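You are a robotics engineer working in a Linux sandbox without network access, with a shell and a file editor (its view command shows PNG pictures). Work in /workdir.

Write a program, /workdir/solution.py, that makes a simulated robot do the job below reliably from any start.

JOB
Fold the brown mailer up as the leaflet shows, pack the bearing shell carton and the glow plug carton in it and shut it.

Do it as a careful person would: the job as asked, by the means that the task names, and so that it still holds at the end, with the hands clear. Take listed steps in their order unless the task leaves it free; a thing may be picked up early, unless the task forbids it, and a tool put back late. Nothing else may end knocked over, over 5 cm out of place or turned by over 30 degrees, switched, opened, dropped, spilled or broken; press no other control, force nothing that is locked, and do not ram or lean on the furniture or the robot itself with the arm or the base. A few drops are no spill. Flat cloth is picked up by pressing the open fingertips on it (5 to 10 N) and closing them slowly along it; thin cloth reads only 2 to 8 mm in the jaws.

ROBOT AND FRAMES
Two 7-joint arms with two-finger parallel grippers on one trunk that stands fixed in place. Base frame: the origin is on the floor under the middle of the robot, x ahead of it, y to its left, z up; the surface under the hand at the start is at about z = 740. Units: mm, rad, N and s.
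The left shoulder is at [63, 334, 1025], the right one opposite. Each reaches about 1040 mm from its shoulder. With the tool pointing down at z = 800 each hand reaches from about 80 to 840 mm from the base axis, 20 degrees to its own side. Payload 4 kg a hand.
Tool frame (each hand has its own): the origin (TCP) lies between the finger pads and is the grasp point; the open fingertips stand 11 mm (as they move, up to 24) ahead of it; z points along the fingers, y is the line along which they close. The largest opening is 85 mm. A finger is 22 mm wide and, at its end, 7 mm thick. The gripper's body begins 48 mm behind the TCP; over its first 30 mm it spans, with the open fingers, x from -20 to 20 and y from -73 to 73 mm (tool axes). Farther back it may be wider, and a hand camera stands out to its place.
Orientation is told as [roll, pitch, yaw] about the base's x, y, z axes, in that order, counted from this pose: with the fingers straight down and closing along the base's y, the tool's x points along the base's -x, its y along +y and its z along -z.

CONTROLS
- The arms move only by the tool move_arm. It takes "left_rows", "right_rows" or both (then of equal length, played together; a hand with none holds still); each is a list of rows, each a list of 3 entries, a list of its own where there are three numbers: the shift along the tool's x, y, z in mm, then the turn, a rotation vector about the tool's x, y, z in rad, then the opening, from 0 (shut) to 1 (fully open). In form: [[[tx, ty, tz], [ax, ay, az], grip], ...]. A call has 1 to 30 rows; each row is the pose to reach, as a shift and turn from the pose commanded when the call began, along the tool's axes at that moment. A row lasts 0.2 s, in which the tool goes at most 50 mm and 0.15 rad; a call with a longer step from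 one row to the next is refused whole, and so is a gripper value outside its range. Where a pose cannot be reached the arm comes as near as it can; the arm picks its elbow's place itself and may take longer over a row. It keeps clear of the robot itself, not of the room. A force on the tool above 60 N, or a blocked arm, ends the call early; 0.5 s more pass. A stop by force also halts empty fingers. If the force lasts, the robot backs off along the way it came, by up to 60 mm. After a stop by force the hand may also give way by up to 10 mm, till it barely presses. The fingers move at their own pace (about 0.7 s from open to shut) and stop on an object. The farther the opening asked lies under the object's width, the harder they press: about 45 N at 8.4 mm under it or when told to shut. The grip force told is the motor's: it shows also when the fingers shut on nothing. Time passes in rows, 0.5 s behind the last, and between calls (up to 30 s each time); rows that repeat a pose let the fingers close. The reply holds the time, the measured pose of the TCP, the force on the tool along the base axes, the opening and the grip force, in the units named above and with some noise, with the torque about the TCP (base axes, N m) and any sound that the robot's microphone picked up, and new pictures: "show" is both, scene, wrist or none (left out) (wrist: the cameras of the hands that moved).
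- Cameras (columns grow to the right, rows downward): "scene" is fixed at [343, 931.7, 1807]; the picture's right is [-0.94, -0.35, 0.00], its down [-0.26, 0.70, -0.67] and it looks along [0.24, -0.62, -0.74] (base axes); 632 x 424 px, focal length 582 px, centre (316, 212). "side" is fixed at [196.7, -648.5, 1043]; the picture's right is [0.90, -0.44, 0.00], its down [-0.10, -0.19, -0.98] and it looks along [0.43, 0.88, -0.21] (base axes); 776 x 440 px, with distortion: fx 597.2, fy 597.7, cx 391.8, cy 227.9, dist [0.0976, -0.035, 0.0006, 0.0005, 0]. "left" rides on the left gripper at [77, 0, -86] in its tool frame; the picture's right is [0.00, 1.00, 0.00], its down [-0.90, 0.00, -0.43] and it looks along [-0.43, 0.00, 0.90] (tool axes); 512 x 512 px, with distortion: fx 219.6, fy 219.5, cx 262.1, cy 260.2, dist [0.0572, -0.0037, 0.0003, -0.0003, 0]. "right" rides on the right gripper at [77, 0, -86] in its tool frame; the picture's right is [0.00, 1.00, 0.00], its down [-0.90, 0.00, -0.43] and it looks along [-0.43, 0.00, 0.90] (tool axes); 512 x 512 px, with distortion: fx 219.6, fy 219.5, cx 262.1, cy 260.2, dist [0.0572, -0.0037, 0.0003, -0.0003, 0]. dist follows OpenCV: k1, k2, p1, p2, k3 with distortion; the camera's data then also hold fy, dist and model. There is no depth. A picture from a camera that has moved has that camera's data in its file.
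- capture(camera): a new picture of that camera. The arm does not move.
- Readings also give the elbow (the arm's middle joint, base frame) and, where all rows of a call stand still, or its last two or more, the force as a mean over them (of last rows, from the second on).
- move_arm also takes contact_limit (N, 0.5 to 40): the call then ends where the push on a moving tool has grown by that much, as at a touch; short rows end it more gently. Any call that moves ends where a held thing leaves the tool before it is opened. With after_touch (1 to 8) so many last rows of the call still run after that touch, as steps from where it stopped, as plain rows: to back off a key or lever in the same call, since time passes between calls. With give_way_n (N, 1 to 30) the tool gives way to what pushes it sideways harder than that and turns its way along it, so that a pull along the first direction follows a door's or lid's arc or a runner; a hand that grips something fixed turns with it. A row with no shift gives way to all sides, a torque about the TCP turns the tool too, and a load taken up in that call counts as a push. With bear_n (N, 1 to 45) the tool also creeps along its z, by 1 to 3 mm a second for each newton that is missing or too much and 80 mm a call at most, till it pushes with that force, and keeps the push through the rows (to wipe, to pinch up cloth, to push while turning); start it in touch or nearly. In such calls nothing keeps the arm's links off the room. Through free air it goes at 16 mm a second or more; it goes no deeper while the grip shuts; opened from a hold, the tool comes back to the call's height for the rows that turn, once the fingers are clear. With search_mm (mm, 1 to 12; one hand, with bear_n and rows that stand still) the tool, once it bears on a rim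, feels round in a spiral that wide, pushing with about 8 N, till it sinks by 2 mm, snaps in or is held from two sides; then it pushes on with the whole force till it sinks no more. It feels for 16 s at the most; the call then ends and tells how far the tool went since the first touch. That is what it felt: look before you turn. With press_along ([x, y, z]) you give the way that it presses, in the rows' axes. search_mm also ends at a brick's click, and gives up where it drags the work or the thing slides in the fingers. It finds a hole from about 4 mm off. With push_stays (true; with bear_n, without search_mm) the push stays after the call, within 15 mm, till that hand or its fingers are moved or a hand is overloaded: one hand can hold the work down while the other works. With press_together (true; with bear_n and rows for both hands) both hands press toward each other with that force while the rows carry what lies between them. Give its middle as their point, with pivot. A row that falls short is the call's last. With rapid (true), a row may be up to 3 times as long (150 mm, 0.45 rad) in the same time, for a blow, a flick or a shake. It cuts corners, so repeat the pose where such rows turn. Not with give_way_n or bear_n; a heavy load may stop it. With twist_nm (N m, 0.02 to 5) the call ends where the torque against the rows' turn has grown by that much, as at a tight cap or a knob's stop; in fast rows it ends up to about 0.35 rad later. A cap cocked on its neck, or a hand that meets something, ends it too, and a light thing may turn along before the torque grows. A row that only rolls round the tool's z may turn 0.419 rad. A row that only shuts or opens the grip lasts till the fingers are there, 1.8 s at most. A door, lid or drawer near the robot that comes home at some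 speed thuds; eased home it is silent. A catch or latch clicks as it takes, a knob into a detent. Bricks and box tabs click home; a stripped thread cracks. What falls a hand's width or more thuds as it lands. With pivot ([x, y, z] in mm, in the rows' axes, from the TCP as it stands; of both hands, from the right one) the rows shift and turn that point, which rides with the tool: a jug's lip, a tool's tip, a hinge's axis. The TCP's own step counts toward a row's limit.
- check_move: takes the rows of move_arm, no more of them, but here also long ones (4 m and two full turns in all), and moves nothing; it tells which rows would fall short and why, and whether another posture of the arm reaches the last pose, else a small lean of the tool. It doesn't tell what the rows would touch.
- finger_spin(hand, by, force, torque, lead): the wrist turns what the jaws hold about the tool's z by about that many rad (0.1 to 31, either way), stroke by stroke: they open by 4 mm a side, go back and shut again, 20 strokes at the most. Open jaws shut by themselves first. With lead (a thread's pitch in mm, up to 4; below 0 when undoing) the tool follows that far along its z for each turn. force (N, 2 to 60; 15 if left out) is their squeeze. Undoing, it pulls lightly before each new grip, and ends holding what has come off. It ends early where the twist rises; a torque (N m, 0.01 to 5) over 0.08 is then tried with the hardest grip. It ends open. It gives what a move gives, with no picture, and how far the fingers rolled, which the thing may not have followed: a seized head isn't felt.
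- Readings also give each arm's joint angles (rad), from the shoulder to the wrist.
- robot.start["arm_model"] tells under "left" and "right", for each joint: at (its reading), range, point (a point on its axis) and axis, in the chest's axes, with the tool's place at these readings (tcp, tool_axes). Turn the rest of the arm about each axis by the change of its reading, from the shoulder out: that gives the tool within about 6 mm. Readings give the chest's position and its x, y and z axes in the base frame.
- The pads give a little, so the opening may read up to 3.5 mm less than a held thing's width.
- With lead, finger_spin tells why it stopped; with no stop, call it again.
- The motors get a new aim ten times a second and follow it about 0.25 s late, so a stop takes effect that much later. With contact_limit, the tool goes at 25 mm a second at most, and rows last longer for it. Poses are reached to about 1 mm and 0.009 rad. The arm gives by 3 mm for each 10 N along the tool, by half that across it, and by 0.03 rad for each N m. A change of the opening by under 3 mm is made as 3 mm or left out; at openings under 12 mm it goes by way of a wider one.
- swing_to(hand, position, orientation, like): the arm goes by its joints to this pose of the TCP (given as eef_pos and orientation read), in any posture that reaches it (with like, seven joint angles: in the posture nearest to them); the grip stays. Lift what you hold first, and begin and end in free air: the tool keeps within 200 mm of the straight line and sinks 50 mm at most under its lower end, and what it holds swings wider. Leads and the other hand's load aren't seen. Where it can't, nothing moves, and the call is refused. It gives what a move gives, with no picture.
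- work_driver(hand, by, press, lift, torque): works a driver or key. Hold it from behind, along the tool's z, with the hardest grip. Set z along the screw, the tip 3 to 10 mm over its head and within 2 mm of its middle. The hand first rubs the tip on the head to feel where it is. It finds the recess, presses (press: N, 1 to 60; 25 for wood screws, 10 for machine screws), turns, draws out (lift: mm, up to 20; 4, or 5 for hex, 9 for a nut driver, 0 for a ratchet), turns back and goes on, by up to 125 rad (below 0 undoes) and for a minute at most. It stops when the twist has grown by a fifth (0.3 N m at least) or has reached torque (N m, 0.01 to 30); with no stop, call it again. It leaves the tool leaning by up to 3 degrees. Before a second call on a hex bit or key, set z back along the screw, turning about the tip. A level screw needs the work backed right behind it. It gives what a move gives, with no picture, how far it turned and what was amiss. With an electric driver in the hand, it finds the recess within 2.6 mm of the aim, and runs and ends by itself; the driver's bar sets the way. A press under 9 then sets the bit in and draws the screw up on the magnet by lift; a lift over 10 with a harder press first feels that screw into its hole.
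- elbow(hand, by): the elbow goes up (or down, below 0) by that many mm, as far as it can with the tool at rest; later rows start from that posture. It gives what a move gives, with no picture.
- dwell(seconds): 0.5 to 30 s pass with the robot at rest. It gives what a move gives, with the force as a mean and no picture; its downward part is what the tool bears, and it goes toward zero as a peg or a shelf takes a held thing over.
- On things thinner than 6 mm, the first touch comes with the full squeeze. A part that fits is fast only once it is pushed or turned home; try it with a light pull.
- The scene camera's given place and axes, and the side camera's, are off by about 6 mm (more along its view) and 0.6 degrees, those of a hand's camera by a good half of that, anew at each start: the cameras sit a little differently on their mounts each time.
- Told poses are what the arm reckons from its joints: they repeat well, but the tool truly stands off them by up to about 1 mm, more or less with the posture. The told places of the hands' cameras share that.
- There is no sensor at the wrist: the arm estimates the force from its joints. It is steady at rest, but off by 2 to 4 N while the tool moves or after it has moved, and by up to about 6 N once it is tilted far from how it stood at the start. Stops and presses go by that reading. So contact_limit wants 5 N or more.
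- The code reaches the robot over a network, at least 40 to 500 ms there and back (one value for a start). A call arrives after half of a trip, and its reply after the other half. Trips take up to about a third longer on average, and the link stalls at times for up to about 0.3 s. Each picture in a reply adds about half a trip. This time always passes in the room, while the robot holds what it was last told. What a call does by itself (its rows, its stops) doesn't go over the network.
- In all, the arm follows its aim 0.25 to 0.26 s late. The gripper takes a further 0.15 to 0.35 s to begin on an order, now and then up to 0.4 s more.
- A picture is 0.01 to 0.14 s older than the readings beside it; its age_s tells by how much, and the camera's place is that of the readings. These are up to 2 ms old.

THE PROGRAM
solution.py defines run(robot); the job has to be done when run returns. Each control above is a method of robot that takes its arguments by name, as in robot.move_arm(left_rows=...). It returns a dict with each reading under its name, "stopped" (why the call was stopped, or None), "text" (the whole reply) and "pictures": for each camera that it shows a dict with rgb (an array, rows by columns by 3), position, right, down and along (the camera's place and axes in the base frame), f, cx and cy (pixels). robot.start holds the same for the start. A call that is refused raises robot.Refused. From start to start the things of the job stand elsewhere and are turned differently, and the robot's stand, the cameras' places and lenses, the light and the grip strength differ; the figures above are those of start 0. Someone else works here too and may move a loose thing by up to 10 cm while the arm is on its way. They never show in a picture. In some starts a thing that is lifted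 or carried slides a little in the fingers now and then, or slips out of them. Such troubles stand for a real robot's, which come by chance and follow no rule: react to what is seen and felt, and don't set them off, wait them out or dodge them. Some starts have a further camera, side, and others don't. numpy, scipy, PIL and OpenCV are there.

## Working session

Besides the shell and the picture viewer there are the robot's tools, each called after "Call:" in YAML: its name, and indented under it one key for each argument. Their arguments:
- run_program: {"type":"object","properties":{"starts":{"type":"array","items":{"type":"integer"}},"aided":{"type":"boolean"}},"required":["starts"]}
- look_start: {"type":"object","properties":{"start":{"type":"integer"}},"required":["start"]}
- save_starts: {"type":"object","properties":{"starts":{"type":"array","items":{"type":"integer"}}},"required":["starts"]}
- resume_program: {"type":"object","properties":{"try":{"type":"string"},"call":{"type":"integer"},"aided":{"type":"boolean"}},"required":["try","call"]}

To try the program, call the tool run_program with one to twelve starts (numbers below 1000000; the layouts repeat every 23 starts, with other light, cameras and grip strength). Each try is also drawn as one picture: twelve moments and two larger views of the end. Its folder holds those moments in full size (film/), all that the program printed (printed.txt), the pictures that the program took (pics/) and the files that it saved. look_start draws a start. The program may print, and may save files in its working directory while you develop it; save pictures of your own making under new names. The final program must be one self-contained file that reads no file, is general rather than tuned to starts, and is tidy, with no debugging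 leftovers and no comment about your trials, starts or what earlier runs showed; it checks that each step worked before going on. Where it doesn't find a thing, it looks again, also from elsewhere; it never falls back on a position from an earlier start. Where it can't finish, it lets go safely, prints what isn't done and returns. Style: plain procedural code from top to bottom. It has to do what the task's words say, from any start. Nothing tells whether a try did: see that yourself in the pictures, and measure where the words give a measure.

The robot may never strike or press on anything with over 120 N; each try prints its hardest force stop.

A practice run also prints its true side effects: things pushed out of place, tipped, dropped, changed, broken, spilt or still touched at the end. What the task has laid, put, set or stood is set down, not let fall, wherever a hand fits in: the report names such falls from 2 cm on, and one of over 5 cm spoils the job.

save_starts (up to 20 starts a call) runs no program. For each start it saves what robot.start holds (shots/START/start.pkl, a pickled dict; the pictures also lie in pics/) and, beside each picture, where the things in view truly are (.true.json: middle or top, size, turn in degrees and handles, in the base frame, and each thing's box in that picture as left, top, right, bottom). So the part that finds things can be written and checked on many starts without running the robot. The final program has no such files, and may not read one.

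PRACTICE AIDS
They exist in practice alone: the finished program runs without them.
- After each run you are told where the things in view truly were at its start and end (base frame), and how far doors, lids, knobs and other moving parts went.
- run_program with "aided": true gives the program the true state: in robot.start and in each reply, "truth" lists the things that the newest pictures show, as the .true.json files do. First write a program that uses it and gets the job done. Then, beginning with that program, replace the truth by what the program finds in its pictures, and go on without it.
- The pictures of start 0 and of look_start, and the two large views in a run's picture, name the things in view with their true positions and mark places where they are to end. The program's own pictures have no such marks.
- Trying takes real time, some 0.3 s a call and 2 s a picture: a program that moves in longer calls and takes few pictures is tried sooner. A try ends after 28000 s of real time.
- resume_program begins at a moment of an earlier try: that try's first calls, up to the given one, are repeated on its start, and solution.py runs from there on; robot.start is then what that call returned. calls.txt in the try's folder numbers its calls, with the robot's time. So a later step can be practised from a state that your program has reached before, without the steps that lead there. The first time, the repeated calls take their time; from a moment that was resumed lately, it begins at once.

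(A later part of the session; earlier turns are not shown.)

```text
truly, at the end (base frame, mm): brown mailer middle [464.0, -26.0, 741.0], turned -104.0 degrees; bearing shell carton middle [460.0, -54.0, 753.0], turned 167.0 degrees; brown mailer inside top [468.0, -27.0, 743.0], turned -104.0 degrees; glow plug carton middle [480.0, 16.0, 754.0], turned 167.0 degrees; brown mailer right wall top middle [441.0, -123.0, 810.0], turned to 89.4 degrees (shut 90.0, open 0.0); brown mailer right lid wing middle [443.0, -114.0, 782.0], turned to 93.5 degrees (shut 90.0, open 0.0); brown mailer right outer wall middle [440.0, -127.0, 776.0], turned to 89.6 degrees (shut 90.0, open 0.0); brown mailer right inner wall middle [442.0, -120.0, 776.0], turned to 90.0 degrees (shut 90.0, open 0.0); brown mailer right front ear middle [406.0, -115.0, 775.0], turned to 89.6 degrees (shut 90.0, open 0.0); brown mailer right back ear middle [474.0, -131.0, 774.0], turned to 89.6 degrees (shut 90.0, open 0.0); brown mailer lid middle [465.0, -26.0, 807.0], turned to 91.1 degrees (shut 90.0, open 0.0); brown mailer left wall top middle [488.0, 71.0, 809.0], turned to 93.1 degrees (shut 90.0, open 0.0); brown mailer back wall middle [526.0, -41.0, 776.0], turned to 91.0 degrees (shut 90.0, open 0.0); brown mailer front wall middle [402.0, -11.0, 775.0], turned to 89.3 degrees (shut 90.0, open 0.0); brown mailer tuck flap middle [405.0, -11.0, 774.0], turned to 88.6 degrees (shut 90.0, open 0.0); brown mailer left front ear middle [453.0, 80.0, 775.0], turned to 89.6 degrees (shut 90.0, open 0.0)
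truly, parts that move: brown mailer right front ear turns from 90 (shut) to 0 (open) degrees: -0 at the start, -27.9 to 141.2 on the way, 89.6 at the end; brown mailer right wall top turns from 90 (shut) to 0 (open) degrees: 0 at the start, 0 to 91 on the way, 89.4 at the end; brown mailer right inner wall turns from 90 (shut) to 0 (open) degrees: 0 at the start, 0 to 121.4 on the way, 90 at the end; brown mailer right outer wall turns from 90 (shut) to 0 (open) degrees: 0 at the start, -0.9 to 90.4 on the way, 89.6 at the end; brown mailer left wall top turns from 90 (shut) to 0 (open) degrees: 0 at the start, 0 to 99.8 on the way, 93.1 at the end; brown mailer left inner wall turns from 90 (shut) to 0 (open) degrees: 0 at the start, 0 to 107.5 on the way, 86.3 at the end; brown mailer left outer wall turns from 90 (shut) to 0 (open) degrees: 0 at the start, 0 to 90.4 on the way, 89.6 at the end; brown mailer left front ear turns from 90 (shut) to 0 (open) degrees: -0 at the start, -27.9 to 143 on the way, 89.6 at the end
The mailer is folded, packed and shut.

start 471: the program ran to its end; ended at 1333 s after 505 calls; force stops 0; side effects: none; picture: runs/063_start471/film.png
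truly, at the start (base frame, mm): brown mailer middle [573.0, 189.0, 741.0], turned -75.0 degrees; bearing shell carton middle [569.0, -195.0, 750.0], turned 168.0 degrees; brown mailer inside top [577.0, 190.0, 743.0], turned -75.0 degrees; glow plug carton middle [525.0, 531.0, 751.0], turned -108.0 degrees; brown mailer right front ear middle [512.0, 40.0, 741.0], turned to -0.0 degrees (shut 90.0, open 0.0); brown mailer right inner wall middle [627.0, -15.0, 741.0], turned to 0.0 degrees (shut 90.0, open 0.0); brown mailer right wall top middle [617.0, 20.0, 741.0], turned to 0.0 degrees (shut 90.0, open 0.0); brown mailer right outer wall middle [608.0, 56.0, 741.0], turned to 0.0 degrees (shut 90.0, open 0.0); brown mailer front wall middle [478.0, 164.0, 741.0], turned to 0.0 degrees (shut 90.0, open 0.0); brown mailer left front ear middle [447.0, 289.0, 741.0], turned to -0.0 degrees (shut 90.0, open 0.0); brown mailer left wall top middle [528.0, 358.0, 741.0], turned to 0.0 degrees (shut 90.0, open 0.0); brown mailer left outer wall middle [538.0, 322.0, 741.0], turned to 0.0 degrees (shut 90.0, open 0.0); brown mailer left inner wall middle [519.0, 394.0, 741.0], turned to 0.0 degrees (shut 90.0, open 0.0); brown mailer right back ear middle [699.0, 89.0, 741.0], turned to 0.0 degrees (shut 90.0, open 0.0); brown mailer left back ear middle [634.0, 338.0, 741.0], turned to 0.0 degrees (shut 90.0, open 0.0); brown mailer back wall middle [668.0, 214.0, 741.0], turned to -0.0 degrees (shut 90.0, open 0.0)
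truly, at the end (base frame, mm): brown mailer middle [471.0, -26.0, 741.0], turned -104.0 degrees; bearing shell carton middle [471.0, -54.0, 753.0], turned 165.0 degrees; brown mailer inside top [475.0, -27.0, 743.0], turned -104.0 degrees; glow plug carton middle [489.0, 18.0, 754.0], turned 166.0 degrees; brown mailer right wall top middle [447.0, -123.0, 810.0], turned to 90.3 degrees (shut 90.0, open 0.0); brown mailer right lid wing middle [450.0, -113.0, 782.0], turned to 94.1 degrees (shut 90.0, open 0.0); brown mailer right outer wall middle [446.0, -126.0, 776.0], turned to 89.6 degrees (shut 90.0, open 0.0); brown mailer right inner wall middle [448.0, -119.0, 776.0], turned to 89.1 degrees (shut 90.0, open 0.0); brown mailer right front ear middle [412.0, -114.0, 775.0], turned to 89.6 degrees (shut 90.0, open 0.0); brown mailer right back ear middle [480.0, -131.0, 774.0], turned to 89.6 degrees (shut 90.0, open 0.0); brown mailer lid middle [472.0, -26.0, 807.0], turned to 91.1 degrees (shut 90.0, open 0.0); brown mailer left wall top middle [496.0, 72.0, 809.0], turned to 93.0 degrees (shut 90.0, open 0.0); brown mailer back wall middle [533.0, -41.0, 776.0], turned to 91.0 degrees (shut 90.0, open 0.0); brown mailer front wall middle [409.0, -10.0, 775.0], turned to 89.4 degrees (shut 90.0, open 0.0); brown mailer tuck flap middle [412.0, -11.0, 774.0], turned to 88.5 degrees (shut 90.0, open 0.0); brown mailer left front ear middle [461.0, 80.0, 775.0], turned to 89.6 degrees (shut 90.0, open 0.0)
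truly, parts that move: brown mailer right front ear turns from 90 (shut) to 0 (open) degrees: -0 at the start, -27.9 to 142.4 on the way, 89.6 at the end; brown mailer right inner wall turns from 90 (shut) to 0 (open) degrees: 0 at the start, 0 to 121.1 on the way, 89.1 at the end; brown mailer right wall top turns from 90 (shut) to 0 (open) degrees: 0 at the start, 0 to 92 on the way, 90.3 at the end; brown mailer right outer wall turns from 90 (shut) to 0 (open) degrees: 0 at the start, -0.7 to 90.4 on the way, 89.6 at the end; brown mailer front wall turns from 90 (shut) to 0 (open) degrees: 0 at the start, 0 to 146.9 on the way, 89.4 at the end; brown mailer left front ear turns from 90 (shut) to 0 (open) degrees: -0 at the start, -27.9 to 141.9 on the way, 89.6 at the end; brown mailer left wall top turns from 90 (shut) to 0 (open) degrees: 0 at the start, 0 to 99.3 on the way, 93 at the end; brown mailer left outer wall turns from 90 (shut) to 0 (open) degrees: 0 at the start, 0 to 90.4 on the way, 89.6 at the end
Trouble: the bearing shell carton is not square in the fingers
The mailer is folded, packed and shut.

start 475: the program ran to its end; ended at 1260 s after 501 calls; force stops 0; side effects: none; picture: runs/063_start475/film.png
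truly, at the start (base frame, mm): brown mailer middle [497.0, 112.0, 741.0], turned -84.0 degrees; bearing shell carton middle [493.0, -226.0, 750.0], turned 52.0 degrees; brown mailer inside top [501.0, 112.0, 743.0], turned -84.0 degrees; glow plug carton middle [629.0, 357.0, 751.0], turned -79.0 degrees; brown mailer right inner wall middle [518.0, -99.0, 741.0], turned to 0.0 degrees (shut 90.0, open 0.0); brown mailer right wall top middle [514.0, -62.0, 741.0], turned to 0.0 degrees (shut 90.0, open 0.0); brown mailer right front ear middle [413.0, -26.0, 741.0], turned to -0.0 degrees (shut 90.0, open 0.0); brown mailer right outer wall middle [511.0, -25.0, 741.0], turned to 0.0 degrees (shut 90.0, open 0.0); brown mailer left inner wall middle [475.0, 322.0, 741.0], turned to 0.0 degrees (shut 90.0, open 0.0); brown mailer left wall top middle [479.0, 286.0, 741.0], turned to 0.0 degrees (shut 90.0, open 0.0); brown mailer left outer wall middle [483.0, 248.0, 741.0], turned to 0.0 degrees (shut 90.0, open 0.0); brown mailer left front ear middle [387.0, 230.0, 741.0], turned to -0.0 degrees (shut 90.0, open 0.0); brown mailer right back ear middle [606.0, -7.0, 741.0], turned to 0.0 degrees (shut 90.0, open 0.0); brown mailer left back ear middle [580.0, 249.0, 741.0], turned to 0.0 degrees (shut 90.0, open 0.0); brown mailer front wall middle [399.0, 102.0, 741.0], turned to 0.0 degrees (shut 90.0, open 0.0); brown mailer back wall middle [594.0, 121.0, 741.0], turned to -0.0 degrees (shut 90.0, open 0.0)
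truly, at the end (base frame, mm): brown mailer middle [429.0, -27.0, 741.0], turned -104.0 degrees; bearing shell carton middle [426.0, -52.0, 753.0], turned -14.0 degrees; brown mailer inside top [433.0, -28.0, 743.0], turned -104.0 degrees; glow plug carton middle [444.0, 18.0, 754.0], turned -13.0 degrees; brown mailer right wall top middle [405.0, -124.0, 810.0], turned to 89.9 degrees (shut 90.0, open 0.0); brown mailer right lid wing middle [408.0, -114.0, 782.0], turned to 94.3 degrees (shut 90.0, open 0.0); brown mailer right outer wall middle [404.0, -127.0, 776.0], turned to 89.6 degrees (shut 90.0, open 0.0); brown mailer right back ear middle [439.0, -132.0, 774.0], turned to 89.6 degrees (shut 90.0, open 0.0); brown mailer right inner wall middle [406.0, -120.0, 776.0], turned to 89.5 degrees (shut 90.0, open 0.0); brown mailer lid middle [429.0, -27.0, 807.0], turned to 91.2 degrees (shut 90.0, open 0.0); brown mailer right front ear middle [370.0, -115.0, 775.0], turned to 89.6 degrees (shut 90.0, open 0.0); brown mailer left wall top middle [453.0, 71.0, 809.0], turned to 92.6 degrees (shut 90.0, open 0.0); brown mailer back wall middle [491.0, -42.0, 776.0], turned to 90.9 degrees (shut 90.0, open 0.0); brown mailer left lid wing middle [451.0, 61.0, 782.0], turned to 94.7 degrees (shut 90.0, open 0.0); brown mailer left front ear middle [418.0, 79.0, 775.0], turned to 89.6 degrees (shut 90.0, open 0.0); brown mailer left outer wall middle [454.0, 74.0, 776.0], turned to 89.6 degrees (shut 90.0, open 0.0)
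truly, parts that move: brown mailer right inner wall turns from 90 (shut) to 0 (open) degrees: 0 at the start, 0 to 121 on the way, 89.5 at the end; brown mailer right wall top turns from 90 (shut) to 0 (open) degrees: 0 at the start, 0 to 91.8 on the way, 89.9 at the end; brown mailer right front ear turns from 90 (shut) to 0 (open) degrees: -0 at the start, -26.2 to 142.5 on the way, 89.6 at the end; brown mailer right outer wall turns from 90 (shut) to 0 (open) degrees: 0 at the start, 0 to 90.4 on the way, 89.6 at the end; brown mailer left inner wall turns from 90 (shut) to 0 (open) degrees: 0 at the start, 0 to 108.1 on the way, 86.8 at the end; brown mailer left wall top turns from 90 (shut) to 0 (open) degrees: 0 at the start, 0 to 99.6 on the way, 92.6 at the end; brown mailer left outer wall turns from 90 (shut) to 0 (open) degrees: 0 at the start, 0 to 90.4 on the way, 89.6 at the end; brown mailer left front ear turns from 90 (shut) to 0 (open) degrees: -0 at the start, -26.2 to 142.3 on the way, 89.6 at the end
The mailer is folded, packed and shut.

start 476: the program ran to its end; ended at 1372 s after 524 calls; force stops 0; side effects: none; picture: runs/063_start476/film.png
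truly, at the start (base frame, mm): brown mailer middle [460.0, 72.0, 741.0], turned -83.0 degrees; bearing shell carton middle [412.0, -279.0, 750.0], turned -42.0 degrees; brown mailer inside top [464.0, 73.0, 743.0], turned -83.0 degrees; glow plug carton middle [649.0, 287.0, 751.0], turned 33.0 degrees; brown mailer left inner wall middle [436.0, 283.0, 741.0], turned to 0.0 degrees (shut 90.0, open 0.0); brown mailer right inner wall middle [484.0, -138.0, 741.0], turned to 0.0 degrees (shut 90.0, open 0.0); brown mailer right wall top middle [480.0, -101.0, 741.0], turned to 0.0 degrees (shut 90.0, open 0.0); brown mailer left wall top middle [440.0, 246.0, 741.0], turned to 0.0 degrees (shut 90.0, open 0.0); brown mailer left back ear middle [541.0, 211.0, 741.0], turned to 0.0 degrees (shut 90.0, open 0.0); brown mailer right outer wall middle [476.0, -64.0, 741.0], turned to 0.0 degrees (shut 90.0, open 0.0); brown mailer left outer wall middle [444.0, 209.0, 741.0], turned to 0.0 degrees (shut 90.0, open 0.0); brown mailer right front ear middle [379.0, -66.0, 741.0], turned to -0.0 degrees (shut 90.0, open 0.0); brown mailer left lid wing middle [640.0, 211.0, 741.0], turned to 0.0 degrees (shut 90.0, open 0.0); brown mailer right back ear middle [571.0, -44.0, 741.0], turned to 0.0 degrees (shut 90.0, open 0.0); brown mailer left front ear middle [349.0, 189.0, 741.0], turned to -0.0 degrees (shut 90.0, open 0.0); brown mailer front wall middle [363.0, 61.0, 741.0], turned to 0.0 degrees (shut 90.0, open 0.0)
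truly, at the end (base frame, mm): brown mailer middle [416.0, -24.0, 741.0], turned -104.0 degrees; bearing shell carton middle [413.0, -53.0, 753.0], turned -14.0 degrees; brown mailer inside top [420.0, -25.0, 743.0], turned -104.0 degrees; glow plug carton middle [431.0, 23.0, 754.0], turned -13.0 degrees; brown mailer right wall top middle [392.0, -121.0, 810.0], turned to 84.9 degrees (shut 90.0, open 0.0); brown mailer right lid wing middle [395.0, -112.0, 782.0], turned to 93.0 degrees (shut 90.0, open 0.0); brown mailer right back ear middle [425.0, -130.0, 774.0], turned to 89.6 degrees (shut 90.0, open 0.0); brown mailer right outer wall middle [391.0, -125.0, 776.0], turned to 89.6 degrees (shut 90.0, open 0.0); brown mailer right inner wall middle [393.0, -118.0, 777.0], turned to 94.5 degrees (shut 90.0, open 0.0); brown mailer lid middle [416.0, -24.0, 807.0], turned to 91.1 degrees (shut 90.0, open 0.0); brown mailer left wall top middle [440.0, 73.0, 809.0], turned to 92.9 degrees (shut 90.0, open 0.0); brown mailer right front ear middle [357.0, -113.0, 775.0], turned to 89.6 degrees (shut 90.0, open 0.0); brown mailer back wall middle [477.0, -39.0, 776.0], turned to 91.0 degrees (shut 90.0, open 0.0); brown mailer left lid wing middle [438.0, 63.0, 782.0], turned to 94.2 degrees (shut 90.0, open 0.0); brown mailer left front ear middle [405.0, 82.0, 775.0], turned to 89.6 degrees (shut 90.0, open 0.0); brown mailer left outer wall middle [441.0, 76.0, 776.0], turned to 89.6 degrees (shut 90.0, open 0.0)
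truly, parts that move: brown mailer left inner wall turns from 90 (shut) to 0 (open) degrees: 0 at the start, 0 to 108 on the way, 86.5 at the end; brown mailer right inner wall turns from 90 (shut) to 0 (open) degrees: 0 at the start, 0 to 121.4 on the way, 94.5 at the end; brown mailer right wall top turns from 90 (shut) to 0 (open) degrees: 0 at the start, 0 to 87 on the way, 84.9 at the end; brown mailer left wall top turns from 90 (shut) to 0 (open) degrees: 0 at the start, 0 to 99.6 on the way, 92.9 at the end; brown mailer left back ear turns from 90 (shut) to 0 (open) degrees: 0 at the start, -22.3 to 142.4 on the way, 89.6 at the end; brown mailer right outer wall turns from 90 (shut) to 0 (open) degrees: 0 at the start, 0 to 90.4 on the way, 89.6 at the end; brown mailer left outer wall turns from 90 (shut) to 0 (open) degrees: 0 at the start, 0 to 90.4 on the way, 89.6 at the end; brown mailer right front ear turns from 90 (shut) to 0 (open) degrees: -0 at the start, -27.6 to 142.3 on the way, 89.6 at the end
Trouble: the right hand was stopped on its way
The mailer is folded, packed and shut.

start 477: the program ran to its end; ended at 1193 s after 502 calls; force stops 0; side effects: none; picture: runs/063_start477/film.png
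truly, at the start (base frame, mm): brown mailer middle [567.0, 77.0, 741.0], turned -84.0 degrees; bearing shell carton middle [594.0, -267.0, 750.0], turned -85.0 degrees; brown mailer inside top [571.0, 77.0, 743.0], turned -84.0 degrees; glow plug carton middle [606.0, 370.0, 751.0], turned -15.0 degrees; brown mailer left inner wall middle [544.0, 287.0, 741.0], turned to 0.0 degrees (shut 90.0, open 0.0); brown mailer left wall top middle [548.0, 251.0, 741.0], turned to 0.0 degrees (shut 90.0, open 0.0); brown mailer left outer wall middle [552.0, 214.0, 741.0], turned to 0.0 degrees (shut 90.0, open 0.0); brown mailer left front ear middle [457.0, 194.0, 741.0], turned to -0.0 degrees (shut 90.0, open 0.0); brown mailer left back ear middle [649.0, 216.0, 741.0], turned to 0.0 degrees (shut 90.0, open 0.0); brown mailer right front ear middle [486.0, -62.0, 741.0], turned to -0.0 degrees (shut 90.0, open 0.0); brown mailer left lid wing middle [748.0, 215.0, 741.0], turned to 0.0 degrees (shut 90.0, open 0.0); brown mailer right inner wall middle [591.0, -133.0, 741.0], turned to 0.0 degrees (shut 90.0, open 0.0); brown mailer right wall top middle [587.0, -97.0, 741.0], turned to 0.0 degrees (shut 90.0, open 0.0); brown mailer front wall middle [470.0, 66.0, 741.0], turned to 0.0 degrees (shut 90.0, open 0.0); brown mailer right outer wall middle [583.0, -60.0, 741.0], turned to 0.0 degrees (shut 90.0, open 0.0); brown mailer back wall middle [665.0, 88.0, 741.0], turned to -0.0 degrees (shut 90.0, open 0.0)
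truly, at the end (base frame, mm): brown mailer middle [431.0, -26.0, 741.0], turned -104.0 degrees; bearing shell carton middle [428.0, -53.0, 753.0], turned -14.0 degrees; brown mailer inside top [435.0, -27.0, 743.0], turned -104.0 degrees; glow plug carton middle [449.0, 18.0, 754.0], turned -14.0 degrees; brown mailer right wall top middle [408.0, -123.0, 810.0], turned to 87.0 degrees (shut 90.0, open 0.0); brown mailer right lid wing middle [410.0, -114.0, 782.0], turned to 93.6 degrees (shut 90.0, open 0.0); brown mailer right outer wall middle [407.0, -126.0, 776.0], turned to 89.6 degrees (shut 90.0, open 0.0); brown mailer right inner wall middle [408.0, -119.0, 776.0], turned to 92.4 degrees (shut 90.0, open 0.0); brown mailer right back ear middle [441.0, -131.0, 774.0], turned to 89.6 degrees (shut 90.0, open 0.0); brown mailer lid middle [432.0, -26.0, 807.0], turned to 91.1 degrees (shut 90.0, open 0.0); brown mailer right front ear middle [373.0, -114.0, 775.0], turned to 89.6 degrees (shut 90.0, open 0.0); brown mailer left wall top middle [455.0, 72.0, 809.0], turned to 92.7 degrees (shut 90.0, open 0.0); brown mailer back wall middle [493.0, -41.0, 776.0], turned to 91.0 degrees (shut 90.0, open 0.0); brown mailer left lid wing middle [453.0, 62.0, 782.0], turned to 94.0 degrees (shut 90.0, open 0.0); brown mailer left front ear middle [421.0, 80.0, 775.0], turned to 89.6 degrees (shut 90.0, open 0.0); brown mailer left outer wall middle [456.0, 75.0, 776.0], turned to 89.6 degrees (shut 90.0, open 0.0)
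truly, parts that move: brown mailer left inner wall turns from 90 (shut) to 0 (open) degrees: 0 at the start, 0 to 107.1 on the way, 86.7 at the end; brown mailer left wall top turns from 90 (shut) to 0 (open) degrees: 0 at the start, 0 to 99.4 on the way, 92.7 at the end; brown mailer left outer wall turns from 90 (shut) to 0 (open) degrees: 0 at the start, 0 to 90.4 on the way, 89.6 at the end; brown mailer left front ear turns from 90 (shut) to 0 (open) degrees: -0 at the start, -27.9 to 140.9 on the way, 89.6 at the end; brown mailer left back ear turns from 90 (shut) to 0 (open) degrees: 0 at the start, -27.3 to 144.1 on the way, 89.6 at the end; brown mailer right front ear turns from 90 (shut) to 0 (open) degrees: -0 at the start, -27.9 to 141.8 on the way, 89.6 at the end; brown mailer left lid wing turns from 90 (shut) to 0 (open) degrees: 0 at the start, -21.2 to 159.7 on the way, 94 at the end; brown mailer right inner wall turns from 90 (shut) to 0 (open) degrees: 0 at the start, 0 to 121.9 on the way, 92.4 at the end
The mailer is folded, packed and shut.

start 479: the program ran to its end; ended at 1205 s after 501 calls; force stops 0; side effects: none; picture: runs/063_start479/film.png
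truly, at the start (base frame, mm): brown mailer middle [523.0, 75.0, 741.0], turned -119.0 degrees; bearing shell carton middle [470.0, -321.0, 750.0], turned -22.0 degrees; brown mailer inside top [527.0, 74.0, 743.0], turned -119.0 degrees; glow plug carton middle [514.0, 409.0, 751.0], turned -140.0 degrees; brown mailer left front ear middle [501.0, 235.0, 741.0], turned to -0.0 degrees (shut 90.0, open 0.0); brown mailer right wall top middle [439.0, -78.0, 741.0], turned to 0.0 degrees (shut 90.0, open 0.0); brown mailer right inner wall middle [421.0, -110.0, 741.0], turned to 0.0 degrees (shut 90.0, open 0.0); brown mailer left outer wall middle [589.0, 196.0, 741.0], turned to 0.0 degrees (shut 90.0, open 0.0); brown mailer right outer wall middle [457.0, -45.0, 741.0], turned to 0.0 degrees (shut 90.0, open 0.0); brown mailer left wall top middle [607.0, 229.0, 741.0], turned to 0.0 degrees (shut 90.0, open 0.0); brown mailer front wall middle [438.0, 123.0, 741.0], turned to 0.0 degrees (shut 90.0, open 0.0); brown mailer right back ear middle [546.0, -84.0, 741.0], turned to 0.0 degrees (shut 90.0, open 0.0); brown mailer left inner wall middle [625.0, 261.0, 741.0], turned to 0.0 degrees (shut 90.0, open 0.0); brown mailer right front ear middle [376.0, 9.0, 741.0], turned to -0.0 degrees (shut 90.0, open 0.0); brown mailer left back ear middle [670.0, 142.0, 741.0], turned to 0.0 degrees (shut 90.0, open 0.0); brown mailer right lid wing middle [638.0, -122.0, 741.0], turned to 0.0 degrees (shut 90.0, open 0.0)
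truly, at the end (base frame, mm): brown mailer middle [431.0, -24.0, 741.0], turned -104.0 degrees; bearing shell carton middle [429.0, -53.0, 753.0], turned -14.0 degrees; brown mailer inside top [435.0, -25.0, 743.0], turned -104.0 degrees; glow plug carton middle [446.0, 19.0, 754.0], turned 166.0 degrees; brown mailer right wall top middle [408.0, -121.0, 810.0], turned to 90.3 degrees (shut 90.0, open 0.0); brown mailer right lid wing middle [411.0, -112.0, 782.0], turned to 94.0 degrees (shut 90.0, open 0.0); brown mailer right outer wall middle [407.0, -125.0, 776.0], turned to 89.6 degrees (shut 90.0, open 0.0); brown mailer right inner wall middle [409.0, -118.0, 776.0], turned to 89.1 degrees (shut 90.0, open 0.0); brown mailer right back ear middle [441.0, -129.0, 774.0], turned to 89.6 degrees (shut 90.0, open 0.0); brown mailer lid middle [432.0, -24.0, 807.0], turned to 91.1 degrees (shut 90.0, open 0.0); brown mailer right front ear middle [373.0, -113.0, 775.0], turned to 89.6 degrees (shut 90.0, open 0.0); brown mailer left wall top middle [455.0, 73.0, 809.0], turned to 92.9 degrees (shut 90.0, open 0.0); brown mailer back wall middle [493.0, -39.0, 776.0], turned to 91.0 degrees (shut 90.0, open 0.0); brown mailer left lid wing middle [453.0, 63.0, 782.0], turned to 94.3 degrees (shut 90.0, open 0.0); brown mailer left front ear middle [421.0, 82.0, 775.0], turned to 89.6 degrees (shut 90.0, open 0.0); brown mailer left outer wall middle [456.0, 77.0, 776.0], turned to 89.6 degrees (shut 90.0, open 0.0)
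truly, parts that move: brown mailer left front ear turns from 90 (shut) to 0 (open) degrees: -0 at the start, -24.8 to 142.7 on the way, 89.6 at the end; brown mailer right wall top turns from 90 (shut) to 0 (open) degrees: 0 at the start, 0 to 92.1 on the way, 90.3 at the end; brown mailer right inner wall turns from 90 (shut) to 0 (open) degrees: 0 at the start, 0 to 121.1 on the way, 89.1 at the end; brown mailer left outer wall turns from 90 (shut) to 0 (open) degrees: 0 at the start, 0 to 90.4 on the way, 89.6 at the end; brown mailer right outer wall turns from 90 (shut) to 0 (open) degrees: 0 at the start, -0.6 to 90.4 on the way, 89.6 at the end; brown mailer left wall top turns from 90 (shut) to 0 (open) degrees: 0 at the start, 0 to 99.7 on the way, 92.9 at the end; brown mailer front wall turns from 90 (shut) to 0 (open) degrees: 0 at the start, 0 to 145.5 on the way, 89.3 at the end; brown mailer right back ear turns from 90 (shut) to 0 (open) degrees: 0 at the start, -10.9 to 144.9 on the way, 89.6 at the end
The mailer is folded, packed and shut.

start 480: the program ran to its end; ended at 1355 s after 507 calls; force stops 0; side effects: none; picture: runs/063_start480/film.png
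truly, at the start (base frame, mm): brown mailer middle [584.0, 103.0, 741.0], turned -57.0 degrees; bearing shell carton middle [541.0, -338.0, 750.0], turned -45.0 degrees; brown mailer inside top [587.0, 105.0, 743.0], turned -57.0 degrees; glow plug carton middle [572.0, 455.0, 751.0], turned -56.0 degrees; brown mailer right front ear middle [573.0, -58.0, 741.0], turned to -0.0 degrees (shut 90.0, open 0.0); brown mailer right wall top middle [680.0, -44.0, 741.0], turned to 0.0 degrees (shut 90.0, open 0.0); brown mailer right outer wall middle [659.0, -12.0, 741.0], turned to 0.0 degrees (shut 90.0, open 0.0); brown mailer front wall middle [502.0, 49.0, 741.0], turned to 0.0 degrees (shut 90.0, open 0.0); brown mailer right inner wall middle [700.0, -74.0, 741.0], turned to 0.0 degrees (shut 90.0, open 0.0); brown mailer left wall top middle [488.0, 249.0, 741.0], turned to 0.0 degrees (shut 90.0, open 0.0); brown mailer left inner wall middle [467.0, 280.0, 741.0], turned to 0.0 degrees (shut 90.0, open 0.0); brown mailer left outer wall middle [508.0, 218.0, 741.0], turned to 0.0 degrees (shut 90.0, open 0.0); brown mailer left front ear middle [432.0, 157.0, 741.0], turned to -0.0 degrees (shut 90.0, open 0.0); brown mailer left back ear middle [594.0, 263.0, 741.0], turned to 0.0 degrees (shut 90.0, open 0.0); brown mailer right back ear middle [735.0, 48.0, 741.0], turned to 0.0 degrees (shut 90.0, open 0.0); brown mailer left lid wing middle [682.0, 308.0, 741.0], turned to 0.0 degrees (shut 90.0, open 0.0)
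truly, at the end (base frame, mm): brown mailer middle [469.0, -24.0, 741.0], turned -104.0 degrees; bearing shell carton middle [470.0, -28.0, 753.0], turned -18.0 degrees; brown mailer inside top [473.0, -25.0, 743.0], turned -104.0 degrees; glow plug carton middle [487.0, 15.0, 754.0], turned -18.0 degrees; brown mailer right wall top middle [445.0, -122.0, 810.0], turned to 90.4 degrees (shut 90.0, open 0.0); brown mailer right lid wing middle [448.0, -112.0, 782.0], turned to 95.0 degrees (shut 90.0, open 0.0); brown mailer right outer wall middle [444.0, -125.0, 776.0], turned to 89.6 degrees (shut 90.0, open 0.0); brown mailer right inner wall middle [446.0, -118.0, 776.0], turned to 89.0 degrees (shut 90.0, open 0.0); brown mailer right front ear middle [411.0, -113.0, 775.0], turned to 89.6 degrees (shut 90.0, open 0.0); brown mailer right back ear middle [479.0, -130.0, 774.0], turned to 89.6 degrees (shut 90.0, open 0.0); brown mailer lid middle [469.0, -24.0, 807.0], turned to 91.1 degrees (shut 90.0, open 0.0); brown mailer left wall top middle [493.0, 73.0, 809.0], turned to 92.7 degrees (shut 90.0, open 0.0); brown mailer front wall middle [407.0, -9.0, 775.0], turned to 89.3 degrees (shut 90.0, open 0.0); brown mailer back wall middle [531.0, -39.0, 776.0], turned to 91.0 degrees (shut 90.0, open 0.0); brown mailer tuck flap middle [409.0, -10.0, 774.0], turned to 88.6 degrees (shut 90.0, open 0.0); brown mailer left front ear middle [459.0, 81.0, 775.0], turned to 89.6 degrees (shut 90.0, open 0.0)
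truly, parts that move: brown mailer right front ear turns from 90 (shut) to 0 (open) degrees: -0 at the start, -24 to 142.4 on the way, 89.6 at the end; brown mailer right wall top turns from 90 (shut) to 0 (open) degrees: 0 at the start, 0 to 92 on the way, 90.4 at the end; brown mailer right outer wall turns from 90 (shut) to 0 (open) degrees: 0 at the start, -0.6 to 90.4 on the way, 89.6 at the end; brown mailer front wall turns from 90 (shut) to 0 (open) degrees: 0 at the start, 0 to 145.2 on the way, 89.3 at the end; brown mailer right inner wall turns from 90 (shut) to 0 (open) degrees: 0 at the start, 0 to 121.4 on the way, 89 at the end; brown mailer left wall top turns from 90 (shut) to 0 (open) degrees: 0 at the start, 0 to 99.8 on the way, 92.7 at the end; brown mailer left inner wall turns from 90 (shut) to 0 (open) degrees: 0 at the start, 0 to 108.2 on the way, 86.7 at the end; brown mailer left outer wall turns from 90 (shut) to 0 (open) degrees: 0 at the start, 0 to 90.4 on the way, 89.6 at the end
Trouble: the glow plug carton is not square in the fingers
The mailer is folded, packed and shut.

start 481: the program ran to its end; ended at 1234 s after 484 calls; force stops 0; side effects: none; picture: runs/063_start481/film.png
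truly, at the start (base frame, mm): brown mailer middle [570.0, 5.0, 741.0], turned -65.0 degrees; bearing shell carton middle [600.0, -304.0, 750.0], turned 155.0 degrees; brown mailer inside top [574.0, 6.0, 743.0], turned -65.0 degrees; glow plug carton middle [588.0, 439.0, 751.0], turned -52.0 degrees; brown mailer left inner wall middle [481.0, 196.0, 741.0], turned to 0.0 degrees (shut 90.0, open 0.0); brown mailer left wall top middle [497.0, 163.0, 741.0], turned to 0.0 degrees (shut 90.0, open 0.0); brown mailer left outer wall middle [512.0, 129.0, 741.0], turned to 0.0 degrees (shut 90.0, open 0.0); brown mailer right front ear middle [537.0, -153.0, 741.0], turned to -0.0 degrees (shut 90.0, open 0.0); brown mailer left back ear middle [604.0, 162.0, 741.0], turned to 0.0 degrees (shut 90.0, open 0.0); brown mailer front wall middle [482.0, -37.0, 741.0], turned to 0.0 degrees (shut 90.0, open 0.0); brown mailer left front ear middle [428.0, 80.0, 741.0], turned to -0.0 degrees (shut 90.0, open 0.0); brown mailer right outer wall middle [628.0, -120.0, 741.0], turned to 0.0 degrees (shut 90.0, open 0.0); brown mailer left lid wing middle [698.0, 193.0, 741.0], turned to 0.0 degrees (shut 90.0, open 0.0); brown mailer right wall top middle [644.0, -154.0, 741.0], turned to 0.0 degrees (shut 90.0, open 0.0); brown mailer right inner wall middle [660.0, -187.0, 741.0], turned to 0.0 degrees (shut 90.0, open 0.0); brown mailer back wall middle [659.0, 46.0, 741.0], turned to -0.0 degrees (shut 90.0, open 0.0)
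truly, at the end (base frame, mm): brown mailer middle [469.0, -25.0, 741.0], turned -104.0 degrees; bearing shell carton middle [467.0, -52.0, 753.0], turned 166.0 degrees; brown mailer inside top [473.0, -26.0, 743.0], turned -104.0 degrees; glow plug carton middle [487.0, 19.0, 754.0], turned -13.0 degrees; brown mailer right wall top middle [445.0, -123.0, 809.0], turned to 90.5 degrees (shut 90.0, open 0.0); brown mailer right lid wing middle [448.0, -113.0, 782.0], turned to 93.5 degrees (shut 90.0, open 0.0); brown mailer right outer wall middle [444.0, -126.0, 776.0], turned to 89.6 degrees (shut 90.0, open 0.0); brown mailer right inner wall middle [446.0, -119.0, 776.0], turned to 88.9 degrees (shut 90.0, open 0.0); brown mailer right front ear middle [411.0, -114.0, 775.0], turned to 89.6 degrees (shut 90.0, open 0.0); brown mailer right back ear middle [479.0, -131.0, 774.0], turned to 89.6 degrees (shut 90.0, open 0.0); brown mailer lid middle [470.0, -25.0, 807.0], turned to 91.1 degrees (shut 90.0, open 0.0); brown mailer left wall top middle [493.0, 72.0, 809.0], turned to 93.0 degrees (shut 90.0, open 0.0); brown mailer back wall middle [531.0, -41.0, 776.0], turned to 91.0 degrees (shut 90.0, open 0.0); brown mailer front wall middle [407.0, -10.0, 775.0], turned to 89.3 degrees (shut 90.0, open 0.0); brown mailer tuck flap middle [410.0, -11.0, 774.0], turned to 88.6 degrees (shut 90.0, open 0.0); brown mailer left front ear middle [459.0, 80.0, 775.0], turned to 89.6 degrees (shut 90.0, open 0.0)
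truly, parts that move: brown mailer left inner wall turns from 90 (shut) to 0 (open) degrees: 0 at the start, 0 to 107.6 on the way, 86.4 at the end; brown mailer left wall top turns from 90 (shut) to 0 (open) degrees: 0 at the start, 0 to 99.7 on the way, 93 at the end; brown mailer left outer wall turns from 90 (shut) to 0 (open) degrees: 0 at the start, 0 to 90.4 on the way, 89.6 at the end; brown mailer right front ear turns from 90 (shut) to 0 (open) degrees: -0 at the start, -27.9 to 141.4 on the way, 89.6 at the end; brown mailer left back ear turns from 90 (shut) to 0 (open) degrees: 0 at the start, -26 to 145.1 on the way, 89.6 at the end; brown mailer front wall turns from 90 (shut) to 0 (open) degrees: 0 at the start, 0 to 146.7 on the way, 89.3 at the end; brown mailer left front ear turns from 90 (shut) to 0 (open) degrees: -0 at the start, -27.9 to 140.5 on the way, 89.6 at the end; brown mailer right outer wall turns from 90 (shut) to 0 (open) degrees: 0 at the start, -0.6 to 90.4 on the way, 89.6 at the end
The mailer is folded, packed and shut.

start 482: the program ran to its end; ended at 1278 s after 500 calls; force stops 0; side effects: none; picture: runs/063_start482/film.png
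truly, at the start (base frame, mm): brown mailer middle [533.0, 76.0, 741.0], turned -67.0 degrees; bearing shell carton middle [492.0, -254.0, 750.0], turned 110.0 degrees; brown mailer inside top [536.0, 78.0, 743.0], turned -67.0 degrees; glow plug carton middle [567.0, 427.0, 751.0], turned 12.0 degrees; brown mailer right front ear middle [495.0, -80.0, 741.0], turned to -0.0 degrees (shut 90.0, open 0.0); brown mailer right inner wall middle [617.0, -118.0, 741.0], turned to 0.0 degrees (shut 90.0, open 0.0); brown mailer right wall top middle [602.0, -84.0, 741.0], turned to 0.0 degrees (shut 90.0, open 0.0); brown mailer right outer wall middle [587.0, -50.0, 741.0], turned to 0.0 degrees (shut 90.0, open 0.0); brown mailer left inner wall middle [448.0, 271.0, 741.0], turned to 0.0 degrees (shut 90.0, open 0.0); brown mailer left wall top middle [463.0, 237.0, 741.0], turned to 0.0 degrees (shut 90.0, open 0.0); brown mailer left back ear middle [570.0, 233.0, 741.0], turned to 0.0 degrees (shut 90.0, open 0.0); brown mailer left outer wall middle [478.0, 203.0, 741.0], turned to 0.0 degrees (shut 90.0, open 0.0); brown mailer front wall middle [443.0, 37.0, 741.0], turned to 0.0 degrees (shut 90.0, open 0.0); brown mailer left lid wing middle [665.0, 262.0, 741.0], turned to 0.0 degrees (shut 90.0, open 0.0); brown mailer right back ear middle [673.0, -3.0, 741.0], turned to 0.0 degrees (shut 90.0, open 0.0); brown mailer left front ear middle [393.0, 156.0, 741.0], turned to -0.0 degrees (shut 90.0, open 0.0)
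truly, at the end (base frame, mm): brown mailer middle [419.0, -26.0, 741.0], turned -104.0 degrees; bearing shell carton middle [420.0, -53.0, 753.0], turned 166.0 degrees; brown mailer inside top [423.0, -27.0, 743.0], turned -104.0 degrees; glow plug carton middle [437.0, 18.0, 754.0], turned -14.0 degrees; brown mailer right wall top middle [395.0, -123.0, 810.0], turned to 89.2 degrees (shut 90.0, open 0.0); brown mailer right lid wing middle [398.0, -113.0, 782.0], turned to 94.9 degrees (shut 90.0, open 0.0); brown mailer right back ear middle [429.0, -132.0, 774.0], turned to 89.6 degrees (shut 90.0, open 0.0); brown mailer right outer wall middle [394.0, -127.0, 776.0], turned to 89.6 degrees (shut 90.0, open 0.0); brown mailer right inner wall middle [396.0, -120.0, 776.0], turned to 90.2 degrees (shut 90.0, open 0.0); brown mailer lid middle [419.0, -26.0, 807.0], turned to 91.1 degrees (shut 90.0, open 0.0); brown mailer left wall top middle [443.0, 71.0, 809.0], turned to 92.9 degrees (shut 90.0, open 0.0); brown mailer right front ear middle [361.0, -115.0, 775.0], turned to 89.6 degrees (shut 90.0, open 0.0); brown mailer back wall middle [481.0, -41.0, 776.0], turned to 91.0 degrees (shut 90.0, open 0.0); brown mailer left lid wing middle [441.0, 61.0, 782.0], turned to 94.9 degrees (shut 90.0, open 0.0); brown mailer left front ear middle [409.0, 80.0, 775.0], turned to 89.6 degrees (shut 90.0, open 0.0); brown mailer left outer wall middle [444.0, 74.0, 776.0], turned to 89.6 degrees (shut 90.0, open 0.0)
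truly, parts that move: brown mailer right front ear turns from 90 (shut) to 0 (open) degrees: -0 at the start, -24.3 to 143.4 on the way, 89.6 at the end; brown mailer right inner wall turns from 90 (shut) to 0 (open) degrees: 0 at the start, 0 to 121.5 on the way, 90.2 at the end; brown mailer right wall top turns from 90 (shut) to 0 (open) degrees: 0 at the start, 0 to 91 on the way, 89.2 at the end; brown mailer right outer wall turns from 90 (shut) to 0 (open) degrees: 0 at the start, -0.6 to 90.4 on the way, 89.6 at the end; brown mailer left inner wall turns from 90 (shut) to 0 (open) degrees: 0 at the start, 0 to 107.1 on the way, 86.5 at the end; brown mailer left wall top turns from 90 (shut) to 0 (open) degrees: 0 at the start, 0 to 99.7 on the way, 92.9 at the end; brown mailer left back ear turns from 90 (shut) to 0 (open) degrees: 0 at the start, -26 to 145.8 on the way, 89.6 at the end; brown mailer left outer wall turns from 90 (shut) to 0 (open) degrees: 0 at the start, 0 to 90.4 on the way, 89.6 at the end
The mailer is folded, packed and shut.

start 466: the program ran to its end; ended at 1222 s after 501 calls; force stops 0; side effects: none; picture: runs/063_start466/film.png
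truly, at the start (base frame, mm): brown mailer middle [501.0, 14.0, 741.0], turned -104.0 degrees; bearing shell carton middle [423.0, -357.0, 750.0], turned 4.0 degrees; brown mailer inside top [505.0, 13.0, 743.0], turned -104.0 degrees; glow plug carton middle [567.0, 432.0, 751.0], turned -157.0 degrees; brown mailer left inner wall middle [554.0, 219.0, 741.0], turned to 0.0 degrees (shut 90.0, open 0.0); brown mailer left wall top middle [545.0, 184.0, 741.0], turned to 0.0 degrees (shut 90.0, open 0.0); brown mailer left front ear middle [440.0, 163.0, 741.0], turned to -0.0 degrees (shut 90.0, open 0.0); brown mailer left outer wall middle [536.0, 147.0, 741.0], turned to 0.0 degrees (shut 90.0, open 0.0); brown mailer right wall top middle [458.0, -155.0, 741.0], turned to 0.0 degrees (shut 90.0, open 0.0); brown mailer right inner wall middle [448.0, -191.0, 741.0], turned to 0.0 degrees (shut 90.0, open 0.0); brown mailer right back ear middle [563.0, -135.0, 741.0], turned to 0.0 degrees (shut 90.0, open 0.0); brown mailer right outer wall middle [467.0, -119.0, 741.0], turned to 0.0 degrees (shut 90.0, open 0.0); brown mailer right lid wing middle [661.0, -148.0, 741.0], turned to 0.0 degrees (shut 90.0, open 0.0); brown mailer left back ear middle [627.0, 115.0, 741.0], turned to 0.0 degrees (shut 90.0, open 0.0); brown mailer right front ear middle [376.0, -86.0, 741.0], turned to -0.0 degrees (shut 90.0, open 0.0); brown mailer back wall middle [596.0, -10.0, 741.0], turned to -0.0 degrees (shut 90.0, open 0.0)
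truly, at the end (base frame, mm): brown mailer middle [418.0, -24.0, 741.0], turned -104.0 degrees; bearing shell carton middle [417.0, -54.0, 753.0], turned -14.0 degrees; brown mailer inside top [422.0, -25.0, 743.0], turned -104.0 degrees; glow plug carton middle [434.0, 22.0, 754.0], turned 167.0 degrees; brown mailer right wall top middle [394.0, -121.0, 810.0], turned to 90.0 degrees (shut 90.0, open 0.0); brown mailer right lid wing middle [397.0, -113.0, 782.0], turned to 92.1 degrees (shut 90.0, open 0.0); brown mailer right back ear middle [428.0, -130.0, 774.0], turned to 89.6 degrees (shut 90.0, open 0.0); brown mailer right outer wall middle [393.0, -125.0, 776.0], turned to 89.6 degrees (shut 90.0, open 0.0); brown mailer right inner wall middle [395.0, -118.0, 776.0], turned to 89.4 degrees (shut 90.0, open 0.0); brown mailer lid middle [419.0, -24.0, 807.0], turned to 91.1 degrees (shut 90.0, open 0.0); brown mailer left wall top middle [443.0, 73.0, 809.0], turned to 92.3 degrees (shut 90.0, open 0.0); brown mailer right front ear middle [360.0, -113.0, 775.0], turned to 89.6 degrees (shut 90.0, open 0.0); brown mailer back wall middle [480.0, -39.0, 776.0], turned to 91.0 degrees (shut 90.0, open 0.0); brown mailer left lid wing middle [441.0, 63.0, 782.0], turned to 93.6 degrees (shut 90.0, open 0.0); brown mailer left front ear middle [408.0, 82.0, 775.0], turned to 89.6 degrees (shut 90.0, open 0.0); brown mailer left outer wall middle [443.0, 76.0, 776.0], turned to 89.6 degrees (shut 90.0, open 0.0)
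truly, parts that move: brown mailer left inner wall turns from 90 (shut) to 0 (open) degrees: 0 at the start, 0 to 108.3 on the way, 87 at the end; brown mailer left wall top turns from 90 (shut) to 0 (open) degrees: 0 at the start, 0 to 99.7 on the way, 92.3 at the end; brown mailer left front ear turns from 90 (shut) to 0 (open) degrees: -0 at the start, -26.4 to 142 on the way, 89.6 at the end; brown mailer left outer wall turns from 90 (shut) to 0 (open) degrees: 0 at the start, 0 to 90.4 on the way, 89.6 at the end; brown mailer right wall top turns from 90 (shut) to 0 (open) degrees: 0 at the start, 0 to 92.2 on the way, 90 at the end; brown mailer right inner wall turns from 90 (shut) to 0 (open) degrees: 0 at the start, 0 to 121 on the way, 89.4 at the end; brown mailer right back ear turns from 90 (shut) to 0 (open) degrees: 0 at the start, -11 to 144.2 on the way, 89.6 at the end; brown mailer right outer wall turns from 90 (shut) to 0 (open) degrees: 0 at the start, -0.8 to 90.4 on the way, 89.6 at the end
The mailer is folded, packed and shut.
```

```bash
cd /workdir; cp solution.py dev/old/solution_063.py; for s in 469 471 476 480; do echo "== $s"; ls runs/063_start$s/pics | grep png | grep -v ^000 | sed 's/.png//;s/_left/L/;s/_right/R/' | tr '\n' ' '; echo; done; grep -H "STEP fold_side -1" runs/057*/log.txt runs/062*/log.txt | cut -c1-120
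```

```text
== 469
005L 011R 027L 033L 040R 046R 054R 068R 086L 111R 118R 127L 153L 159L 176L 191L 201L 208L 216R 232R 238R 253R 281R 290R 296R 305L 332L 338L 348R 354R 370R 375R 381R 393R 400R 407L 419L 426L 433L 442R 459R 468R 475R 483L 500L 518L 527R 533R 542L 561L 
== 471
005L 012R 028L 035L 041R 048R 057R 072R 079R 086R 099R 114R 138R 145R 154L 180L 186L 202L 217L 227L 233L 242R 257R 264R 279R 306R 315R 322R 330L 357L 363L 373R 379R 390R 398R 405L 416L 424L 431L 439R 456R 466R 472R 480L 497L 515L 524R 531R 539L 560L 
== 476
005L 011R 027L 034L 041R 047R 055R 069R 077L 090L 108R 132R 139R 148L 175L 181L 198L 213L 223L 230L 238R 253R 260R 275R 302R 311R 318R 326L 353L 360L 369R 375R 389R 394R 401R 412R 419R 427L 438L 445L 453L 461R 478R 487R 494R 502L 519L 537L 546R 552R 560L 580L 
== 480
005L 012R 028L 035L 042R 048R 056R 070R 078L 092L 099L 115R 139L 147R 156L 182L 188L 204L 219L 229L 236L 244R 259R 266R 281R 308R 318R 324R 332L 359L 365L 375R 381R 392R 400R 407L 418L 426L 433L 441R 458R 468R 474R 482L 501L 519L 528R 535R 543L 563L 
runs/057_start10/log.txt:STEP fold_side -1 #295 ba=88 beR=90 feR=90 iR=90 oR=90 tR=90 |469 78 5
runs/057_start11/log.txt:STEP fold_side -1 #284 ba=88 beR=90 feR=90 iR=93 oR=90 tR=87 |469 77 5
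runs/057_start15/log.txt:STEP fold_side -1 #307 ba=88 beR=90 feR=90 iR=92 oR=90 tR=88 |459 77 1
runs/057_start16/log.txt:STEP fold_side -1 #269 ba=88 beR=90 feR=90 iR=94 oR=90 tR=86 |459 79 0
runs/057_start17/log.txt:STEP fold_side -1 #270 ba=88 beR=90 feR=90 iR=96 oR=90 tR=84 |460 80 1
runs/057_start19/log.txt:STEP fold_side -1 #270 ba=88 beR=90 feR=90 iR=93 oR=90 tR=86 |462 77 1
runs/057_start21/log.txt:STEP fold_side -1 #251 ba=88 beR=90 feR=90 iR=90 oR=90 tR=89 |471 78 5
runs/057_start22/log.txt:STEP fold_side -1 #270 ba=88 beR=90 feR=90 iR=92 oR=90 tR=87 |460 78 0
runs/057_start8/log.txt:STEP fold_side -1 #268 ba=88 beR=90 feR=90 iR=92 oR=90 tR=88 |461 78 1
runs/057_start9/log.txt:STEP fold_side -1 #251 ba=88 beR=90 feR=90 iR=93 oR=90 tR=86 |458 79 1
runs/062_start236/log.txt:STEP fold_side -1 #274 ba=88 feR=90 iR=88 oR=90 tR=91 |457 73 0
runs/062_start242/log.txt:STEP fold_side -1 #251 ba=88 beR=90 feR=90 iR=88 oR=90 tR=92 |459 79 0
runs/062_start259/log.txt:STEP fold_side -1 #269 ba=88 fr=88 beR=90 feR=90 iR=88 oR=90 tR=92 |459 77 0
```

```bash
cd /workdir && cmp solution.py dev/old/solution_063.py && echo same && wc -l solution.py && ls runs | grep 063 && ls runs/063_start469 && ls runs/063_start469/film | head -30
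```

```text
same
1461 solution.py
063_start466
063_start468
063_start469
063_start470
063_start471
063_start475
063_start476
063_start477
063_start479
063_start480
063_start481
063_start482
calls.txt
film
film.png
pics
printed.txt
solution.py
00_0s.png
01_50s.png
02_88s.png
03_138s.png
04_202s.png
05_306s.png
06_387s.png
07_539s.png
08_743s.png
09_968s.png
10_1074s.png
11_1249s.png
```

```bash
cd /workdir && for s in 466 468 469 470 471 475 476 477 479 480 481 482; do echo "== $s"; cat runs/063_start$s/printed.txt; done
```

```text
== 466
The mailer is folded, packed and shut.
== 468
The mailer is folded, packed and shut.
== 469
Trouble: the right hand was stopped on its way
The mailer is folded, packed and shut.
== 470
The mailer is folded, packed and shut.
== 471
Trouble: the bearing shell carton is not square in the fingers
The mailer is folded, packed and shut.
== 475
The mailer is folded, packed and shut.
== 476
Trouble: the right hand was stopped on its way
The mailer is folded, packed and shut.
== 477
The mailer is folded, packed and shut.
== 479
The mailer is folded, packed and shut.
== 480
Trouble: the glow plug carton is not square in the fingers
The mailer is folded, packed and shut.
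== 481
The mailer is folded, packed and shut.
== 482
The mailer is folded, packed and shut.
```

```bash
cd /workdir && python3 -c "
from PIL import Image
im=Image.open('runs/063_start469/film.png'); print(im.size)
"
```

```text
(1280, 1000)
```

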